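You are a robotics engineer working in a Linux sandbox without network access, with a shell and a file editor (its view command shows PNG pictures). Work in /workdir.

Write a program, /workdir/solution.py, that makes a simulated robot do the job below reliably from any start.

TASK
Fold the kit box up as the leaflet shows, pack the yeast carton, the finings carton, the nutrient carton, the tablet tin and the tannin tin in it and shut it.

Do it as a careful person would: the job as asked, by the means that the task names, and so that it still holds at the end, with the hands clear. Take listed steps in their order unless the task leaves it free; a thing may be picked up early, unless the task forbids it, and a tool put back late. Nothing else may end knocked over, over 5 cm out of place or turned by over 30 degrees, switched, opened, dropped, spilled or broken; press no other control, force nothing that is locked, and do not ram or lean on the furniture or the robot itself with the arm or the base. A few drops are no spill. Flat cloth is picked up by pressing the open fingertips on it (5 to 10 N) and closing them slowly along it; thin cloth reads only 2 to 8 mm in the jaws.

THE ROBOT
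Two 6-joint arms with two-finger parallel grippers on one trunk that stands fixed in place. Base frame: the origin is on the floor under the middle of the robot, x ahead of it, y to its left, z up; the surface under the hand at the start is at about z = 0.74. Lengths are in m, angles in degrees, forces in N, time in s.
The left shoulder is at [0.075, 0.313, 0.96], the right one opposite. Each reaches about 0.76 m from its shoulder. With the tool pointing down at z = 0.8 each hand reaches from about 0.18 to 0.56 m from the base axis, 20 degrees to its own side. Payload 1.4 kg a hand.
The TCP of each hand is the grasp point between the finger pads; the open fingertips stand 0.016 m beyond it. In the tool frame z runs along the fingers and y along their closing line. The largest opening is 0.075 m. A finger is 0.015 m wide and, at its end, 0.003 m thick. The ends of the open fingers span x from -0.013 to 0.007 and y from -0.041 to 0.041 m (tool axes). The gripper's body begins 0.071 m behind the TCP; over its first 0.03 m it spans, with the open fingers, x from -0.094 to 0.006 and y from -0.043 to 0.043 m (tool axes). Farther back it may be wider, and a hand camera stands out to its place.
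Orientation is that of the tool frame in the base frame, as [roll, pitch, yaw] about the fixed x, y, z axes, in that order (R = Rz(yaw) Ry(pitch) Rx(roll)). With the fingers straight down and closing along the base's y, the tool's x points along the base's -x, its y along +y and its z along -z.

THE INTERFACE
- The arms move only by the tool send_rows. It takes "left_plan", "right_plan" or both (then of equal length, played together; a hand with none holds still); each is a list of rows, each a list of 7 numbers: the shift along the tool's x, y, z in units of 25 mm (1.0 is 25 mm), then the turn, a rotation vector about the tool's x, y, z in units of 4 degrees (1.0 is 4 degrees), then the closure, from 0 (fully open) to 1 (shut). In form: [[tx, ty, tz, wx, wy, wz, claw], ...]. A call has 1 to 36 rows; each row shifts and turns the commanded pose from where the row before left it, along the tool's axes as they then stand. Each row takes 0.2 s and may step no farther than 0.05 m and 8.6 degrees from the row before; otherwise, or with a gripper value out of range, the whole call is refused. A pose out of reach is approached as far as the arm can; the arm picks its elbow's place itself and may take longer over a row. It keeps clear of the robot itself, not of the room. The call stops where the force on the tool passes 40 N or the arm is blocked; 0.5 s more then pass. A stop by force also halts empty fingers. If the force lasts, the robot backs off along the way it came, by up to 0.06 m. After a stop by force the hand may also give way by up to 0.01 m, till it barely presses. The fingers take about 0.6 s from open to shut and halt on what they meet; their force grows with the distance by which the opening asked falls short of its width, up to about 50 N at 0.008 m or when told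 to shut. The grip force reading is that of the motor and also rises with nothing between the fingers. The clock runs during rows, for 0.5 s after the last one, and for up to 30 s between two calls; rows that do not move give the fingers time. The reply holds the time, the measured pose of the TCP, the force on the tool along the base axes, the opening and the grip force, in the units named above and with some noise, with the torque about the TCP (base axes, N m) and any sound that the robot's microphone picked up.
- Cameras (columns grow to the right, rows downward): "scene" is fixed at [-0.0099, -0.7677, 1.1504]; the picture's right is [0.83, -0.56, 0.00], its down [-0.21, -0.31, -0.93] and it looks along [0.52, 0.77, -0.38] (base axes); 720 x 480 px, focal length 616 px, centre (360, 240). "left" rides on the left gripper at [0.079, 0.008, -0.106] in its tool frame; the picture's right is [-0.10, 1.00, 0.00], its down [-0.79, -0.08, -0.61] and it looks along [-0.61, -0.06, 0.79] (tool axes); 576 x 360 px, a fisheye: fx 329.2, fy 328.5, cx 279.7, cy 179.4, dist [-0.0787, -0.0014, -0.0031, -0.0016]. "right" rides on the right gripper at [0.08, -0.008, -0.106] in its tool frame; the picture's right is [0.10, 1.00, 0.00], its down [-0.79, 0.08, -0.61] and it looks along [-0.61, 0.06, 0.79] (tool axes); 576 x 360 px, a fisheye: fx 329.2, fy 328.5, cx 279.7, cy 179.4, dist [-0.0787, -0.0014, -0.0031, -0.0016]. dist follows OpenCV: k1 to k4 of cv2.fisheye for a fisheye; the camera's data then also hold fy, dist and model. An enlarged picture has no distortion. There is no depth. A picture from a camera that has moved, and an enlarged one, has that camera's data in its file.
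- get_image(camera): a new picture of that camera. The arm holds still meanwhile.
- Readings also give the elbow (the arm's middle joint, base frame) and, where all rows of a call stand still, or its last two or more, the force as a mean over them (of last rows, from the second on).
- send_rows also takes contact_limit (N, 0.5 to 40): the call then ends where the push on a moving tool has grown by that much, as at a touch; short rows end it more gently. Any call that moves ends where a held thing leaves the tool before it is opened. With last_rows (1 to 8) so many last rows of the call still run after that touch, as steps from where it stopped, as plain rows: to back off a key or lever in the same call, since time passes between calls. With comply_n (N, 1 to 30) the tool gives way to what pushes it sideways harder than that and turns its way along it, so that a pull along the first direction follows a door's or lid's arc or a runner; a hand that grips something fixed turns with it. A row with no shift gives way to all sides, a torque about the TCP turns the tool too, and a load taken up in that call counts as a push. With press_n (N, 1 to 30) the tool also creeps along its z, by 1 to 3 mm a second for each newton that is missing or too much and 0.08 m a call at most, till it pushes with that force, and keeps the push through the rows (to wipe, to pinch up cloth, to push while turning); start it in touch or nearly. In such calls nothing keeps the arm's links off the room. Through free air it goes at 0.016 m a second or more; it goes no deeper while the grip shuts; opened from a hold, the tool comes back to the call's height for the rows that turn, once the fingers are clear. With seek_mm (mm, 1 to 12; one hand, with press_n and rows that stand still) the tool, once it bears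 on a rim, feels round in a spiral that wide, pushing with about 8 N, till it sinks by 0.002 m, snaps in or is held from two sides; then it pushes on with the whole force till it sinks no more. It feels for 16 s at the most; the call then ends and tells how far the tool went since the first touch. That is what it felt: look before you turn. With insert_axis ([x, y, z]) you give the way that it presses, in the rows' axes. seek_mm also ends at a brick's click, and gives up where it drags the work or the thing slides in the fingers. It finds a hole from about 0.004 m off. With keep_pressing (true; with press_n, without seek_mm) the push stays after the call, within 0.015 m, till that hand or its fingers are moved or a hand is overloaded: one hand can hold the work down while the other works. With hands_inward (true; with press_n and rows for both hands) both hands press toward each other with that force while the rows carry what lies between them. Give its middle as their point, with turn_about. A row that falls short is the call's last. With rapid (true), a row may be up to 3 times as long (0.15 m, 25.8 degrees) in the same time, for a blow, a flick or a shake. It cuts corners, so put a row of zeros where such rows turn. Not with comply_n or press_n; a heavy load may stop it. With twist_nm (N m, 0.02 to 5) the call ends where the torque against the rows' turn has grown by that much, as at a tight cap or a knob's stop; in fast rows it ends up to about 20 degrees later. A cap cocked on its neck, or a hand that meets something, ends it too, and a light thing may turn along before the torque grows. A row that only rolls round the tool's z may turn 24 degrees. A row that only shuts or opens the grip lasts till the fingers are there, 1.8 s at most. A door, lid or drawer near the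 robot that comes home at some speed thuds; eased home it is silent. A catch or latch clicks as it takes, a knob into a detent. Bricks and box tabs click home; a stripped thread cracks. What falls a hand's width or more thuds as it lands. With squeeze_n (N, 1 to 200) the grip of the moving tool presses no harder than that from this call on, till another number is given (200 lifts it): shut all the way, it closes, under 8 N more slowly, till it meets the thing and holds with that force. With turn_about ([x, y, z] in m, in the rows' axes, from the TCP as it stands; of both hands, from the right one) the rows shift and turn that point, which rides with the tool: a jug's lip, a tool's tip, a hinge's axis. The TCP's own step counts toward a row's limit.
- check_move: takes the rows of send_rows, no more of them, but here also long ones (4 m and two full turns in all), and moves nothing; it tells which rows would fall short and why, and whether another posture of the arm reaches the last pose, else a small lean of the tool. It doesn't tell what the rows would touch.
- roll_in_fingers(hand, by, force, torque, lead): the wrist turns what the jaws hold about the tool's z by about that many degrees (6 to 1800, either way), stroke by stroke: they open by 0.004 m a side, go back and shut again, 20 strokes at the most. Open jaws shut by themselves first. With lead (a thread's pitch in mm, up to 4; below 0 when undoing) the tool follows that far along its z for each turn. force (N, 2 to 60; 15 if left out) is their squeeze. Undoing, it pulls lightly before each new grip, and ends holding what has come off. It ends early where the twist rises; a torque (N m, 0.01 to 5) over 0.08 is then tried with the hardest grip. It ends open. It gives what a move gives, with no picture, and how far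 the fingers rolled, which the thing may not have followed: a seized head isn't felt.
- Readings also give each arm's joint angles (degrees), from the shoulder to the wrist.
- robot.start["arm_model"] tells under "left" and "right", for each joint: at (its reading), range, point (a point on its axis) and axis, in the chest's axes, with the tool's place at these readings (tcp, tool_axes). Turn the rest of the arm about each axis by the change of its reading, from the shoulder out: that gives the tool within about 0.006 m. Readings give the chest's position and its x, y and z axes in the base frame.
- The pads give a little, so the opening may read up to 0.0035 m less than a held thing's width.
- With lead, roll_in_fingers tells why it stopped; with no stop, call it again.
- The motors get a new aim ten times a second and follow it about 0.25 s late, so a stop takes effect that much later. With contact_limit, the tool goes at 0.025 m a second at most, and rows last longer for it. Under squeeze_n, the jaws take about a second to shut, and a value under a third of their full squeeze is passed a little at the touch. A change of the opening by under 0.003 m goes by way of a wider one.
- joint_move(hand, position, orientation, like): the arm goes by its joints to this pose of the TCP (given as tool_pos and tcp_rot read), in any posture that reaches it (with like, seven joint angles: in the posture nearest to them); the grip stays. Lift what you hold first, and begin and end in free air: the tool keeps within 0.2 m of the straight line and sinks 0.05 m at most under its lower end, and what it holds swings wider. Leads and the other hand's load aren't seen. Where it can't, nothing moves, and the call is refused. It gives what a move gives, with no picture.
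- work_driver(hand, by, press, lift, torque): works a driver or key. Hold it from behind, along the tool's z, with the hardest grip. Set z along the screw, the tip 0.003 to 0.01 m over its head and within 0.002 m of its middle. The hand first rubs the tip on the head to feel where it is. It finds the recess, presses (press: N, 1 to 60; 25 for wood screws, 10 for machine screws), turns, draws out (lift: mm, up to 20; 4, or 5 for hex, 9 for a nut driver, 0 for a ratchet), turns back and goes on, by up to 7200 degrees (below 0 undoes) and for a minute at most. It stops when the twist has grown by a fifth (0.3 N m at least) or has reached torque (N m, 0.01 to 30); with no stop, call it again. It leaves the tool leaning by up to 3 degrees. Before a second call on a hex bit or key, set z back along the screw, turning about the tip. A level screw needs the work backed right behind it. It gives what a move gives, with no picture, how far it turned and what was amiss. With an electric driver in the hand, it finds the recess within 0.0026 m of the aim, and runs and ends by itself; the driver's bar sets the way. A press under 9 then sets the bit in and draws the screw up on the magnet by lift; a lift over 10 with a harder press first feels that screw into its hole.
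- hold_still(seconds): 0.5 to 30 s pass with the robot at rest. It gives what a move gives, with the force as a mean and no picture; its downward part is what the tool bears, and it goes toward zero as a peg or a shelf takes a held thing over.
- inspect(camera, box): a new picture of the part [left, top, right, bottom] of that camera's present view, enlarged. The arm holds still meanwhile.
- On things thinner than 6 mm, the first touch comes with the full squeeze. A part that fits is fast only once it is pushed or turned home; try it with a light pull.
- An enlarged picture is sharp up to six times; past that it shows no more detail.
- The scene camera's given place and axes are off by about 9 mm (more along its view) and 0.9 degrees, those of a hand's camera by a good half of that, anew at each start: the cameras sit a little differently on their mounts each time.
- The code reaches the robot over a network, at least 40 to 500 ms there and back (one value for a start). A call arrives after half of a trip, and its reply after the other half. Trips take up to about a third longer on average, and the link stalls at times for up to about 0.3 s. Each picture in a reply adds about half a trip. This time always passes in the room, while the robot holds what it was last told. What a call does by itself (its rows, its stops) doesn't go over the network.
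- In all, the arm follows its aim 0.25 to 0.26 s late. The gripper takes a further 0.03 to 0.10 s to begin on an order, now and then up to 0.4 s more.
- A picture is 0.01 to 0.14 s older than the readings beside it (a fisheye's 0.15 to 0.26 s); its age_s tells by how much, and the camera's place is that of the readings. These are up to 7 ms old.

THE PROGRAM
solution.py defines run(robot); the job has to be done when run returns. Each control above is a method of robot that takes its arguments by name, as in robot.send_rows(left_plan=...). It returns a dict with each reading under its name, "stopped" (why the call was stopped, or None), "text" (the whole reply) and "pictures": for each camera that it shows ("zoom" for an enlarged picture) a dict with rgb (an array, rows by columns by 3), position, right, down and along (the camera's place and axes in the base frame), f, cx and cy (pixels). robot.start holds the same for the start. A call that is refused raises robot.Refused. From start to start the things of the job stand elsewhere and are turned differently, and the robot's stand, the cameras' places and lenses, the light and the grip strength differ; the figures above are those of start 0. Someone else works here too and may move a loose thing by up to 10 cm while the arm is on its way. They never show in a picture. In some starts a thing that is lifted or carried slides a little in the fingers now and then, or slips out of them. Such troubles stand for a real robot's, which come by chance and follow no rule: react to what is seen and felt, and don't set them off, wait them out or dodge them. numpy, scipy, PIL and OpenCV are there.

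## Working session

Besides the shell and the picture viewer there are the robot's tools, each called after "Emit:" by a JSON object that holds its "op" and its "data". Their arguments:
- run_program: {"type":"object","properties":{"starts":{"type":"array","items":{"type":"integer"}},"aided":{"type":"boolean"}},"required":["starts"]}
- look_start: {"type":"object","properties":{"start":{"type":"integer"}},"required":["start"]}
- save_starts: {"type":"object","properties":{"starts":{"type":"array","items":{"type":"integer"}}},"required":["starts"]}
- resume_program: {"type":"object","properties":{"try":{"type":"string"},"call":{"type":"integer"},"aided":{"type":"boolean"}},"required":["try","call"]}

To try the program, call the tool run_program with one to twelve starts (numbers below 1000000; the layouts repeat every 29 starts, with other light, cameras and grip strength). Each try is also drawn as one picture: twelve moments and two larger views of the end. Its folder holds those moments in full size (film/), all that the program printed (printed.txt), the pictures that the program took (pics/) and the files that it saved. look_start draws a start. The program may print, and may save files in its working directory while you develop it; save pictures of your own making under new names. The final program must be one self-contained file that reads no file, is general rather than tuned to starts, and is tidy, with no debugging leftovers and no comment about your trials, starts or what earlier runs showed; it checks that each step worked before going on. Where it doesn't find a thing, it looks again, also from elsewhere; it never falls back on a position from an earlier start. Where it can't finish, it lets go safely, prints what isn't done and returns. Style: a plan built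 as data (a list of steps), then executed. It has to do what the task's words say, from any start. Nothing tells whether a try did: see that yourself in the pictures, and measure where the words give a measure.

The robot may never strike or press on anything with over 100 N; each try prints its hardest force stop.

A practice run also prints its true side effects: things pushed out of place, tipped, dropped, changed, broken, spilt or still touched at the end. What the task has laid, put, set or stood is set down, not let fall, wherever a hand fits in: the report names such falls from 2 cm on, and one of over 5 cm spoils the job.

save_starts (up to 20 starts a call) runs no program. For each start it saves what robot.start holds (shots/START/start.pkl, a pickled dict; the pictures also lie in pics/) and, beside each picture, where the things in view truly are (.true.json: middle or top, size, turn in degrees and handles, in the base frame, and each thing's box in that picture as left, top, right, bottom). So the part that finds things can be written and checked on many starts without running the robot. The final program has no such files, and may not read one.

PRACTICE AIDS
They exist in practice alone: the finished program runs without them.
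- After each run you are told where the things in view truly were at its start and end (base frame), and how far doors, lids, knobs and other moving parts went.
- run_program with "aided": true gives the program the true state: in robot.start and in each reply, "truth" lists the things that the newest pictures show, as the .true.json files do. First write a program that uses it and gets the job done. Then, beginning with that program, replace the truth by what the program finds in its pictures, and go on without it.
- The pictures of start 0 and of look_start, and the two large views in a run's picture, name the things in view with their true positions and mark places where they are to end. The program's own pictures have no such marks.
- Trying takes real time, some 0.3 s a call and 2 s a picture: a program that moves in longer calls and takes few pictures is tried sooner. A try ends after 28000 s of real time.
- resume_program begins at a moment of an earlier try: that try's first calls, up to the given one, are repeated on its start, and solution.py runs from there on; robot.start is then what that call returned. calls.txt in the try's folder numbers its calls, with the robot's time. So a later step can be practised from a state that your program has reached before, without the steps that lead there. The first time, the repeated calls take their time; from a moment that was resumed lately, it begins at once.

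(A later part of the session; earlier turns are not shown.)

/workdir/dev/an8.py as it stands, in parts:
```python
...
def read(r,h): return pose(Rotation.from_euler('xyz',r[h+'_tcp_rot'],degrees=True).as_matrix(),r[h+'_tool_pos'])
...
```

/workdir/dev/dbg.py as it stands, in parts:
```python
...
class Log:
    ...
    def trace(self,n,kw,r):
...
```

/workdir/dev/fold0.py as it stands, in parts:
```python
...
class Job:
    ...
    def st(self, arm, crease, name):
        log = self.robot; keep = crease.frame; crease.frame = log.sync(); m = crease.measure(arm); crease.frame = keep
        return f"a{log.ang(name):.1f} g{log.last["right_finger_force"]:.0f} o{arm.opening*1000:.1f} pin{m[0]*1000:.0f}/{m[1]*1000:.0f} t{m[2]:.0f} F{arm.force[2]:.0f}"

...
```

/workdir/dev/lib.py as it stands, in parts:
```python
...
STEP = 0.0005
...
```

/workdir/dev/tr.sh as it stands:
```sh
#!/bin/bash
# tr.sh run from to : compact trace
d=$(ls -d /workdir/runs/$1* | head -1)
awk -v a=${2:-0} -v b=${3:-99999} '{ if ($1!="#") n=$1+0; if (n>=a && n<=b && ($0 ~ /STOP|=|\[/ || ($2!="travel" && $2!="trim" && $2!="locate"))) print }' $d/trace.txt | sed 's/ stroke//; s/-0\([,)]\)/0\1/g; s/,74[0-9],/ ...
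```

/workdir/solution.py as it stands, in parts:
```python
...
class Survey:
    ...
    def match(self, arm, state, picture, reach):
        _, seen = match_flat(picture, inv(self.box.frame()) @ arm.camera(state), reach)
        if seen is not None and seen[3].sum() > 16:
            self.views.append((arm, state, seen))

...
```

```bash
cd /workdir/dev; cat /tmp/sv2.out; cat > ears.py <<'E'
import sys,re,glob
for p in sys.argv[1:]:
  for d in sorted(glob.glob(f'/workdir/runs/{p}*'),key=lambda d:int(d.split('start')[-1])):
    L=open(d+'/trace.txt').read().split('\n'); st={}; cur=None; step=0
    for l in L:
        if l.startswith('# STEP'): step=int(l.split()[2])
        if l.startswith('# pair'): pair=l[7:]
        m=re.match(r'# (front|back) ear(.) (\w+) (.*)',l)
        if m:
            cur=dict(ear=m.group(1)[0]+'e'+m.group(2),arm=m.group(3)[0],how=re.sub(r'np.float64|\.0\b|False,|True,|[() ]','',m.group(4).rsplit(' ',1)[0]),cap=l.split()[-1],st=dict(st),pair=pair,step=step,mx=0,mn=999,stop='',hold='')
        if cur and l.startswith('# hold'): cur['hold']+=re.sub(r'.*kind: \((\w)\w+, (.*?)\)\}.*\[ *(\S+) +(\S+).*',lambda m:f"{m.group(1)}{m.group(2).replace(' ','')}@{float(m.group(4)):.0f}",l[7:]) if 'failed' not in l else ' FAIL'
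        if l and l[0]!='#':
            for k,v in re.findall(r' ([a-z+-]+)=([-\d,]+)',l): st[k]=v
            if cur:
                cur['mx']=max(cur['mx'],int(st.get(cur['ear'],0))); cur['mn']=min(cur['mn'],int(st.get('side'+cur['ear'][-1],0)))
                if 'STOP' in l and 'held' not in l: cur['stop']+='!'
        if cur and (l.startswith('# fit') or l.startswith('# {box')):
            b0,b1=[[int(x) for x in s['box'].split(',')] for s in (cur['st'],st)]; sd='side'+cur['ear'][-1]
            own=(1 if cur['arm']=='l' else -1)*(1 if abs(b0[3])<90 else -1)*(1 if cur['ear'][0]=='b' else -1)
            print(d[-9:].split('_')[0][-2:],d.split('start')[-1].ljust(2),cur['ear'],cur['arm'],'own' if own>0 else 'X  ',cur['how'].ljust(13),cur['cap'],cur['hold'].ljust(16),cur['pair'].split()[0],f"@{b0[0]},{b0[1]},{b0[3]}",f"mv{round(((b0[0]-b1[0])**2+(b0[1]-b1[1])**2)**.5)}",f"{cur['st'].get(cur['ear'],0)}>{cur['mx']}>{st.get(cur['ear'],0)} S{cur['st'].get(sd)}>{cur['mn']}>{st.get(sd)}",cur['stop']); cur=None
E
python3 ears.py 074
```

```text
74 4  fe+ l own 1,0,55,-20    0.15 r20,0,1@55       0.11 @440,-154,-179 mv0 0>141>74 S73>66>66 
74 4  fe- r X   1,0,90,20     0.03 l32,30,1@-171    -0.01 @419,-208,-169 mv93 -1>40>17 S81>77>77 
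74 4  fe- r X   1,0,55,20     0.01 l32,30,1@-171    -0.04 @440,-232,-163 mv80 17>46>17 S77>72>72 !
74 4  fe- r X   1,25,90,20    0.03 l32,30,1@-171    -0.01 @423,-246,-168 mv109 17>46>17 S72>72>78 
74 4  fe- r X   1,0,90,20     0.01 l32,30,1@-171    -0.05 @439,-239,-162 mv111 17>44>18 S78>76>76 
74 4  fe- r X   1,25,55,20    0.01 l32,30,1@-171    -0.06 @427,-242,-171 mv76 18>42>18 S76>74>74 !
74 5  fe+ r X   -1,0,90,20    0.15 l32,-20,-1@-169  -0.00 @422,-287,-173 mv12 0>0>0 S68>7>29 
74 5  fe+ r X   -1,0,90,0     0.11 l45,0,-1@-55     -0.51 @434,-286,-171 mv0 0>0>0 S29>29>29 
74 5  fe+ r X   -1,0,55,0     0.10 l45,0,-1@-55     -0.54 @434,-286,-171 mv157 0>0>0 S29>29>32 
74 5  fe+ l own -1,25,55,-20  0.15 r20,0,1@0        -0.22 @499,-143,-180 mv6 0>48>48 S32>23>43 
74 5  fe+ r X   -1,25,90,0    0.12 l45,0,-1@-55     -0.23 @503,-147,179 mv0 48>48>48 S43>43>43 
74 8  fe+ l own 1,0,55,-20    0.15 r20,0,1@55       0.11 @373,-248,176 mv0 0>140>74 S75>69>69 
74 8  fe- r X   1,0,90,20     0.03 l32,30,1@-171    -0.01 @373,-248,176 mv56 -1>36>36 S79>79>81 
74 8  fe- r X   1,25,90,20    0.02 l32,30,1@-171    -0.03 @383,-232,175 mv0 36>140>74 S81>78>78 
74 8  be- r own 1,0,90,0      0.15 l20,30,-1@-49    0.10 @383,-232,175 mv0 -1>144>76 S78>77>77 
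74 8  be+ r own -1,0,90,0     0.15 l32,30,-1@-49    0.09 @383,-232,175 mv0 0>129>67 S69>66>73 
4 11 fe+ r X   -1,0,90,20    0.14 l32,-20,-1@-169  -0.00 @430,-286,-171 mv23 0>94>50 S65>65>68 
4 11 fe+ r X   -1,25,90,20   0.13 l32,-20,-1@-169  -0.00 @410,-266,-165 mv0 50>143>73 S65>61>61 
4 11 fe- r X   1,0,90,20     0.03 l32,30,1@-171    -0.01 @410,-266,-165 mv58 -1>94>94 S78>78>94 !
4 11 be- r own 1,0,55,0      0.12 l20,30,-1@-49    0.11 @406,-230,-162 mv2 -1>148>77 S94>78>78 
4 11 be+ r own -1,0,90,0     0.15 l32,30,-1@-49    0.10 @405,-228,-162 mv0 0>133>72 S61>61>64 
4 14 fe+ l own 1,0,55,-20    0.15 r20,-20,1@29     0.11 @423,-227,-166 mv15 -1>0>-0 S75>56>68 
4 14 fe+ l own 1,0,90,-20    0.13 r20,-20,1@29     0.11 @433,-238,-167 mv0 -0>146>76 S68>64>64 
4 14 fe- r X   1,0,90,20     0.04 l32,30,1@-171 FAIL -0.01 @433,-238,-167 mv2 -1>0>-1 S77>77>77 
4 14 fe- r X   1,0,90,20     0.04 l32,30,-1@-159   -0.01 @434,-240,-168 mv2 -1>130>68 S77>73>73 
4 14 be- r own 1,0,90,0      0.15 l32,30,-1@-49    0.09 @413,-211,-167 mv0 -1>143>75 S73>68>68 
4 14 be+ r own -1,0,90,0     0.15 l32,30,-1@-49    0.10 @413,-211,-167 mv2 -1>126>65 S66>37>51 
4 16 fe+ l own 1,0,55,-0     0.15 r32,0,1@55       0.14 @391,-172,176 mv0 0>131>67 S75>75>75 
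4 16 fe- r X   1,0,90,20     0.03 l32,30,1@-171    -0.01 @397,-203,-165 mv47 -1>94>49 S79>77>77 
4 16 fe- r X   1,25,90,20    0.06 l32,30,1@-171    -0.01 @420,-206,-166 mv0 49>136>69 S77>75>75 
4 16 be- r own 1,0,90,0      0.15 l32,30,-1@-49    0.09 @420,-206,-166 mv0 -1>148>76 S75>69>69 
4 16 be+ r own -1,0,90,0     0.15 l32,30,-1@-49    0.09 @420,-206,-166 mv0 0>128>66 S69>69>74 
4 17 fe+ r X   -1,0,90,20    0.15 l45,0,-1@-165    -0.00 @454,-236,178 mv0 0>135>70 S66>55>64 
4 17 fe- r X   1,0,90,20     0.03 l32,30,1@-171    -0.01 @409,-265,-172 mv80 -1>35>16 S79>78>78 !
4 17 fe- r X   1,0,55,20     0.01 l32,30,1@-171    -0.05 @435,-263,-174 mv36 16>41>23 S78>78>82 !
4 17 fe- r X   1,25,90,20    0.04 l32,30,1@-171    -0.01 @412,-234,-162 mv58 23>86>43 S82>81>81 !
4 17 fe- r X   1,0,90,20     0.04 l32,30,1@-171    -0.02 @412,-233,-169 mv0 43>138>72 S81>78>79 
4 17 be- r own 1,0,90,0      0.15 l20,30,-1@-49    0.09 @412,-233,-169 mv0 -1>149>79 S79>77>77 
4 17 be+ r own -1,0,90,0     0.15 l32,30,-1@-49    0.10 @412,-233,-169 mv21 0>10>3 S60>17>52 
4 17 be+ r own -1,0,90,20    0.15 l32,30,-1@-49    0.09 @444,-214,180 mv13 3>66>48 S49>31>35 
4 17 be+ r own -1,25,90,20   0.15 l32,30,-1@-49    0.11 @456,-208,-177 mv0 48>72>61 S35>32>32 
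4 18 fe+ l own 1,0,55,-0     0.15 r20,-20,1@59     0.14 @381,-178,169 mv0 0>137>69 S70>70>70 
4 18 fe- r X   1,0,90,20     0.04 l45,0,1@-110     -0.09 @338,-242,-171 mv87 -1>57>23 S79>79>79 
4 18 fe- r X   1,25,90,20    0.04 l32,30,1@-171    -0.01 @372,-261,-175 mv102 23>48>20 S79>77>77 
4 18 fe- r X   1,0,55,20     0.02 l45,0,-1@-165 FAIL -0.04 @333,-280,-175 mv0 20>20>20 S76>76>76 
4 18 fe- r X   1,0,55,20     0.03 l32,30,1@-171 FAIL -0.11 @333,-280,-175 mv0 20>20>20 S76>76>76 
4 18 fe- r X   1,0,55,20     0.02 l45,0,-1@-165 FAIL -0.10 @333,-280,-175 mv0 20>20>20 S76>76>76 
4 19 fe+ r X   -1,0,90,20    0.15 l45,0,-1@-165    -0.00 @428,-304,-164 mv0 0>126>65 S73>66>66 
4 19 fe- r X   1,0,90,20     0.03 l32,30,1@-171    -0.01 @428,-304,-164 mv34 -1>94>44 S79>77>77 
4 19 fe- r X   1,25,90,20    0.05 l32,30,1@-171    -0.01 @410,-243,-162 mv0 44>133>70 S77>73>73 
4 19 be- r own 1,0,90,0      0.15 l32,30,-1@-49    0.09 @410,-243,-162 mv0 -1>142>74 S73>68>68 
4 19 be+ r own -1,0,90,0     0.15 l32,30,-1@-49    0.11 @410,-243,-162 mv0 0>132>68 S65>65>71 
4 20 fe+ l own -1,0,90,-0    0.15 r32,0,1@55       0.16 @408,-61,160 mv0 0>133>69 S76>74>74 
4 20 fe- l own 1,0,90,-0     0.14 r20,30,1@49      0.15 @381,-49,-170 mv0 -1>128>67 S79>78>78 
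4 20 be- r own 1,0,55,20     0.15 l20,30,1@-31     0.11 @381,-49,-170 mv0 -1>133>69 S78>75>75 
4 20 be+ r own -1,0,55,20    0.15 l20,-20,-1@-29   0.11 @381,-49,-170 mv0 0>129>67 S72>72>74 
```

```bash
cd /workdir/dev; cat /tmp/sv2.out; python3 ears.py 073 | grep " fe"; sed -n 50,123p room.py
```

```text
73 0  fe+ r own 1,0,90,-0[0.55. 5.]                  0.16 @363,-216,-14 mv0 -5>137>71 S83>82>82 
73 0  fe- r own -1,0,90,-0[0.55. 5.]                  0.16 @379,-212,-4 mv2 -5>133>69 S84>82>82 
73 1  fe+ l own -1,0,90,-0[-0.55. 5.]                  0.16 @390,-135,178 mv0 52>129>67 S84>80>80 
73 1  fe- r X   1,25,90,20[-0.-165. 5.]                  -0.00 @390,-135,178 mv0 0>138>72 S81>72>81 
73 3  fe+ r own 1,0,90,-0[-0.25. 5.]                  0.16 @358,-347,-3 mv8 53>127>66 S81>79>79 !
73 3  fe- r own -1,0,90,-0[0.55. 5.]                  0.15 @361,-340,0 mv2 -3>137>72 S80>80>81 
73 6  fe+ l own -1,25,90,-20[-0.25. 5.]                  0.14 @383,-201,162 mv0 -4>38>16 S86>84>84 
73 7  fe+ r X   -1,0,90,20[-0.-165. 5.]                  -0.00 @418,-334,-171 mv0 -3>128>67 S79>16>50 
73 7  fe- r X   1,0,90,20[-0.-165. 5.]                  0.00 @424,-290,-171 mv0 14>132>66 S77>77>79 
73 9  fe+ l own 1,0,55,-20[-0.55. 5.]                  0.12 @408,-201,163 mv0 -1>135>71 S83>83>85 
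73 9  fe- r X   1,0,90,20[0.-165. 5.]                  0.00 @396,-232,-177 mv0 0>137>72 S82>78>78 
3 10 fe+ r own 1,0,90,-0[-0.55. 5.]                  0.16 @290,-335,-6 mv0 35>146>76 S66>66>76 
3 10 fe- r own -1,0,90,-20[-0.55. 5.]                  0.15 @342,-336,11 mv2 18>136>71 S81>77>77 !!
3 13 fe+ r X   -1,0,90,20[-0.-165. 5.]                  -0.00 @393,-298,-161 mv0 50>126>65 S82>78>78 
3 13 fe- r X   1,0,90,20[-0.-165. 5.]                  -0.00 @448,-269,-171 mv0 51>139>74 S84>74>74 
        outline = np.c_[PANELS[name][3], np.zeros(len(PANELS[name][3]))]
        for a, b in zip(outline, np.roll(outline, 1, 0)):
            points += list(apply(frame, np.linspace(a, b, 1 + int(np.linalg.norm(b - a) / 0.03), endpoint=False)))
    return apply(box.frame(), [point for point in points if point[2] < 0.06])


class Slab:
    """A block that the arms keep clear of."""

    def __init__(self, frame, low, high):
        self.frame, self.low, self.high = frame, np.array(low, float), np.array(high, float)

    def distance(self, points):
        local = apply(inv(self.frame), points)
        outside = np.maximum(self.low - local, local - self.high)
        return np.linalg.norm(np.maximum(outside, 0), axis=-1) + np.minimum(outside.max(-1), 0)


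def panel_slabs(box, skip=(), low=False):
    """The panels that stand up from the table; with low, the flat ones too."""
    slabs = []
    for name, frame in panel_frames(box.angles).items():
        outline = np.array(PANELS[name][3])
        if name not in skip and (low or apply(frame, np.c_[outline, np.zeros(len(outline))])[:, 2].max() > 0.008):
            slabs.append(Slab(box.frame() @ frame, [*outline.min(0), -0.002], [*outline.max(0), CARD + 0.002]))
    return slabs


class Room:
    """What is in the arms' way."""

    def __init__(self):
        self.board = Slab(np.eye(4), *BOARD)
        self.things, self.table, self.edge = {}, None, None
        self.free = np.zeros(GRID.shape[:2])      # distance from each point of the table to the nearest thing or edge

    def map(self):
        points = np.dstack([GRID, np.full(GRID.shape[:2], self.table)])
        free = points[..., 0] > max(self.edge, self.board.high[0] - 0.02)
        for slab in self.things.values():
            free &= slab.distance(points) > 0.001
        self.free = (distance_transform_edt(free) - distance_transform_edt(~free)) * CELL

    def margin(self, points):
        cells = np.round((points[..., :2] - GRID[0, 0]) / CELL).astype(int)
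        return self.free[np.clip(cells[..., 0], 0, len(GRID) - 1), np.clip(cells[..., 1], 0, GRID.shape[1] - 1)]

    @staticmethod
    def postures(arm, ways, motions=np.eye(4)[None]):
        """For each motion of each way: how far the joints keep from their ends (radians), and points on the arm."""
        tools = (motions[:, None] @ np.array([way.tool for way in ways])).reshape(-1, 4, 4)
        q, spare, joints = arm.chain.inverse(tools)
        q = q - arm.errors[:6]
        free = np.minimum(np.minimum(q - arm.chain.low, arm.chain.high - q).min(1) - 0.03, 8 * (spare - 0.008))
        local = np.tile(HAND + HAND_OPENS * np.array([way.opening for way in ways])[:, None, None], (len(motions), 1, 1))
        return free, np.concatenate([local @ tools[:, :3, :3].transpose(0, 2, 1) + tools[:, None, :3, 3], LINKS @ joints], 1)

    @staticmethod
    def apart(points, others):
        """Ease of two arms beside each other."""
        tree = [cKDTree(others[:, part].reshape(-1, 3)) for part in (GIRTH == 0, GIRTH > 0)]
        least = min((tree[0].query(points)[0] - GIRTH).min(), (tree[1].query(points)[0] - GIRTH - GIRTH.max() - 0.015).min())
        return 10 * (least - 0.025)

    def ease(self, arm, ways, motions=np.eye(4)[None]):
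        """Above 0 where the arm can follow the ways, so moved, with room to spare; 0.1 is about 6 degrees or 1 cm."""
        free, points = self.postures(arm, ways, motions)
        points = points[free > -0.3]
        hands = points[:, GIRTH == 0]
        foot = np.linalg.norm(hands[..., :2] - arm.chain.points[0, :2], axis=-1) - 0.085
        rooms = [np.where(hands[..., 2] > self.board.high[2], foot, 1.0), self.board.distance(hands) - 0.024]
        rooms += [slab.distance(points) - GIRTH - 0.012 for slab in self.things.values()]
        free[free > -0.3] = np.minimum(free[free > -0.3], 10 * np.hstack(rooms).min(1))
        return free.reshape(len(motions), -1).min(1)
```

```bash
cd /workdir/dev; cat /tmp/sv2.out; ./tr.sh 074_start5 236 300 170 | grep -v "sight\| view" | head -48; echo; ./tr.sh 074_start17 420 445 170 | grep -v "sight\| view" | head -24; echo;  ./tr.sh 074_start14 303 318 170 | grep -v "sight\| view" | head -20
```

```text
074_start14 [r n12 t2 d[-13   1   0], l n12 t2 d[-13   1   0]] old[-13   1   0] sc 1.02 0.88 max 1.5 z-0.6 cpu 17
074_start15 [r n12 t2 d[-3 -4  0], l n8 t2 d[-4  4  1]] old[-3 -4  0] sc 0.59 0.75 max 1.5 z-0.2 cpu 24
074_start2 [r n12 t2 d[-9  0  0], l n12 t2 d[-10   1   0]] old[-8  0  0] sc 0.65 1.02 max 1.7 z-0.0 cpu 18
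074_start20 [r n12 t2 d[-14   3   1], l n12 t2 d[ -3 -13  -2]] old[-14   3   1] sc 0.76 0.77 max 1.2 z-0.8 cpu 17
073_start9 [r n12 t3 d[0 3 0], l n12 t2 d[ 1  1 -1]] old[0 4 0] sc 0.64 0.72 max 1.0 z-1.4 cpu 17
236 squeeze R(103,-25,9) m(-4,-1,0) z(36,-1) F(-1,0,11) o7.7 g2 side+=117 STOP row 5 (right hand): the held thing left
237 squeeze L(201,-773,187) m(7,0,7) z(0,-1) F(0,0,0) o75.0 g0 R(101,-24,7) m(-5,0,-2) z(35,0) F(1,-1,6) o7.6 g1
238 squeeze R(100,-23,6) m(-3,1,-1) z(35,0) F(2,-1,9) o2.3 g33 side+=124
239 R(102,-24,6) m(5,0,-1) z(-5,-1) F(-1,2,4) o2.3 g33 box=435,-286,178,0 side+=85
240 R(112,-22,53) m(-1,1,-1) z(0,0) F(0,0,-1) o26.3 g0 box=441,-286,177,0 side+=70
# fit 0.48 True []
# err [-1  0  0] 
# {box: (441, -286, 742, 177.0, 0), side+: 69.6, front ear-: -1.9, side-: 80.4, back ear-: -2.3}
# STEP 1 turn an ear in front ear+ 62
# arrange [-0.06] [0.14] [-20.   0.   0.] 10.00
247 take_wall R(112,1,22) m(1,0,-1) z(-20,0) F(0,1,1) o30.3 g0
248 squeeze R(110,0,22) m(0,1,-1) z(-21,1) F(1,0,1) o2.1 g54
249 slide R(109,-1,24) m(2,2,-2) z(-20,0) F(-1,-1,-1) o2.1 g24 box=418,-289,-173,1
250 trim R(109,-1,26) m(-2,1,1) z(-21,0) F(0,0,-1) o2.1 g23 box=422,-288,-173,1 side+=68
251 leave_wal R(110,-1,22) m(-1,0,-1) z(-20,0) F(0,0,1) o30.7 g0 box=422,-287,-173,0
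252 leave_wal R(126,-2,72) m(-3,-1,3) z(-22,-1) F(0,1,-1) o30.7 g0
# fit 0.64 True []
# err [0 2 0] 
# pair -0.00 -0.01 0.12
# front ear+ right (False, -1, (0, 90), np.float64(20.0)) 0.15
# hold {kind: (left, 32, -20, -1)} 0.15 [  11.28 -169.1     5.  ]
260 hold_down L(18,-173,0) m(7,-2,-5) z(12,30) F(-1,0,18) o0.0 g31
262 turn_ear R(168,-114,11) m(48,2,-5) z(7,-20) F(6,-1,3) o33.3 g0 side+=7
263 turn_ear R(87,-105,25) m(-14,1,5) z(-6,-20) F(2,0,0) o34.0 g0 box=434,-286,-171,0 side+=29
264 turn_ear R(73,-37,18) m(1,8,3) z(-4,-19) F(2,-1,0) o34.0 g0
265 turn_ear R(118,-99,77) m(0,0,1) z(-4,-20) F(-1,-1,-1) o34.0 g0
266 let_up L(12,-189,64) m(0,2,-3) z(13,30) F(1,0,-1) o0.0 g31
# fit 0.54 True []
# err [0 2 0] 
# pair -0.51 0.14 -0.49
# front ear+ right (False, -1, (0, 90), np.float64(0.0)) 0.11
# hold {kind: (left, 45, 0, -1)} 0.15 [ 12. -55.   5.]
275 hold_down L(14,-55,4) m(3,2,-1) z(0,45) F(1,-2,12) o0.0 g31
276 hold_down L(14,-55,4) m(3,2,-1) z(0,45) F(2,-4,13) o0.0 g30
278 reseat joint_move
280 reseat joint_move
281 turn_ear R(287,-111,128) m(86,0,111) z(-4,-1) F(1,0,1) o34.2 g0
282 reseat joint_move
283 turn_ear R(285,-111,123) m(157,-5,102) z(-4,-1) F(1,0,0) o34.2 g0
284 reseat joint_move
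285 turn_ear R(287,-107,118) m(254,-72,100) z(-3,0) F(0,2,-1) o34.2 g0
286 turn_ear R(114,-118,84) m(-101,-26,9) z(-2,0) F(1,1,0) o34.2 g0
287 reseat joint_move
288 let_up L(20,-57,-8) m(5,25,-76) z(1,44) F(0,0,1) o0.0 g31
293 reseat joint_move
# fit 0.49 True []
# err [1 2 1] 
# pair -0.54 0.14 -0.52

# fit 0.69 True []
# err [1 0 0] 
# {box: (412, -233, 741, -169.0, 0), front ear+: 69.0, side+: 60.5, front: 0.3, front ear-: 72.0, side-: 77.4, wing+: 0.3, flap: 0.9, wing-: 0.3, back ear-: 78.9}
# STEP 4 turn an ear in back ear+ 62
# pair 0.10 0.09 0.15
# back ear+ right (False, -1, (0, 90), np.float64(0.0)) 0.15
# hold {kind: (left, 32, 30, -1)} 0.09 [ 10.39 -49.     5.  ]
424 hold_down L(16,-56,6) m(6,-6,1) z(-15,27) F(3,-6,19) o0.1 g31
426 turn_ear R(165,105,15) m(36,-4,-1) z(5,-1) F(8,2,4) o33.6 g0 box=416,-234,-168,0 side+=17
427 turn_ear R(162,98,24) m(40,14,4) z(7,5) F(9,3,5) o33.3 g0 box=432,-227,-161,0 side+=29 be+=-2
428 turn_ear R(140,95,41) m(59,69,25) z(10,17) F(7,18,10) o32.5 g0 side+=49 be+=10
429 turn_ear R(144,74,78) m(-1,3,3) z(-3,1) F(-1,0,0) o34.3 g0 side+=52 be+=3
430 let_up L(23,-72,73) m(-4,2,0) z(-13,29) F(-1,3,0) o0.1 g31
# fit 0.61 True []
# err [-1  0 -1] {front ear-: 5}
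# arrange [0.09] [0.12] [0. 0. 0.] -20.00
438 take_wall R(131,2,21) m(-2,-2,2) z(-31,-32) F(1,-1,1) o30.0 g0 box=450,-221,-164,0 side+=33
440 squeeze R(131,5,23) m(-1,0,4) z(-32,-31) F(-1,1,-1) o5.9 g21 box=448,-219,-163,0 fe+=69 side+=37
441 slide R(125,3,30) m(0,-5,7) z(-34,-31) F(0,1,4) o2.5 g22 box=442,-214,180,0 side+=49
442 trim R(124,3,29) m(-3,-3,7) z(-34,-31) F(5,1,11) o2.5 g23 box=444,-214,180,0
443 leave_wal R(124,10,17) m(-2,2,-3) z(-33,-28) F(0,0,2) o29.7 g0
444 leave_wal R(156,33,51) m(2,0,-2) z(-33,-28) F(-1,-1,-2) o29.7 g0

# fit 0.62 True []
# err [0 2 0] 
# {box: (414, -212, 741, -168.0, 0), top: -0.4, inner: 0.4, front ear+: 75.7, front ear-: 67.6, side+: 66.1, side-: 68.0, back ear-: 75.3, back ear+: -0.8}
# STEP 4 turn an ear in back ear+ 62
# pair 0.10 0.09 0.15
# back ear+ right (False, -1, (0, 90), np.float64(0.0)) 0.15
# hold {kind: (left, 32, 30, -1)} 0.09 [ 10.39 -49.     5.  ]
307 hold_down L(11,-48,11) m(1,3,7) z(-16,28) F(2,-5,19) o0.0 g39
309 turn_ear R(122,111,13) m(3,1,-3) z(-1,0) F(2,-1,1) o34.1 g0 box=415,-212,-167,0 side+=37
310 turn_ear R(86,95,21) m(-1,1,1) z(-3,0) F(2,0,1) o34.1 g0 side+=71 be+=30
311 turn_ear R(59,30,16) m(1,-1,1) z(-3,0) F(-2,1,0) o34.1 g0 side+=56 be+=126
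312 turn_ear R(101,84,78) m(-1,0,3) z(-4,0) F(-1,0,0) o34.0 g0 side+=51 be+=65
313 let_up L(18,-66,77) m(-2,1,-1) z(-15,29) F(-1,2,0) o0.0 g39
# fit 0.38 False []
```

```bash
cd /workdir/dev; ls; wc -l kin.py model.py vision.py arms.py room.py scan.py track.py goods.py survey.py steps.py pack.py plan.py; cat mk.sh build.sh
```

```text
an1.py
an10.py
an11.py
an12.py
an13.py
an14.py
an15.py
an16.py
an17.py
an18.py
an19.py
an2.py
an20.py
an21.py
an3.py
an4.py
an5.py
an6.py
an7.py
an8.py
an9.py
arms.py
build.sh
cam0.py
ck.sh
data.py
dbg.py
dry1.py
ds.py
e1.py
e2.py
e3.py
e4.py
e5.py
e6.py
e7.py
e8.py
e9.py
ears.py
ed.py
exp1.py
exp10.py
exp11.py
exp12.py
exp13.py
exp14.py
exp15.py
exp16.py
exp17.py
exp18.py
exp19.py
exp2.py
exp20.py
exp21.py
exp22.py
exp23.py
exp24.py
exp25.py
exp26.py
exp27.py
exp28.py
exp3.py
exp30.py
exp4.py
exp5.py
exp6.py
exp7.py
exp8.py
exp9.py
flat0.py
fold0.py
goods.py
hard.txt
kin.py
lib.py
mk.sh
mkck.py
mock.py
model.py
mont.py
pack.py
pack_v11.py
pinch0.py
pinch1.py
plan.py
room.py
scan.py
st.py
state.py
state_cal12.py
steps.py
steps_v1.py
steps_v10.py
steps_v11.py
steps_v2.py
steps_v3.py
steps_v4.py
steps_v5.py
steps_v6.py
steps_v7.py
steps_v8.py
steps_v9.py
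survey.py
survey_v1.py
sv.py
sv2.py
sv3.py
sv4.py
sv5.py
t1.py
t10.py
t11.py
t2.py
t3.py
t4.py
t5.py
t6.py
t7.py
t8.py
t9.py
t_find.py
tr.sh
track.py
track2.py
track_v1.py
v1.py
vision.py
why.py
   154 kin.py
    80 model.py
   211 vision.py
   256 arms.py
   123 room.py
    63 scan.py
   330 track.py
    66 goods.py
   131 survey.py
  1108 steps.py
   160 pack.py
    60 plan.py
  2742 total
#!/bin/bash
# mk.sh JOB FROM UNTIL [state]
cd /workdir/dev; (cat exp30.py; echo "JOB,FROM,UNTIL=$1,$2,$3") > /tmp/e.py
if [ "$2" = None ]; then ./build.sh dbg.py /tmp/e.py; else ./build.sh dbg.py state.py /tmp/e.py; fi
#!/bin/bash
# usage: build.sh [extra files]  -> ../solution.py and lib.py
cd /workdir/dev
cat kin.py model.py vision.py arms.py room.py $(ls scan.py track.py goods.py survey.py steps.py pack.py plan.py 2>/dev/null) > lib.py
[ $# -gt 0 ] && cat lib.py "$@" > ../solution.py && python3 -m py_compile ../solution.py
exit 0
```

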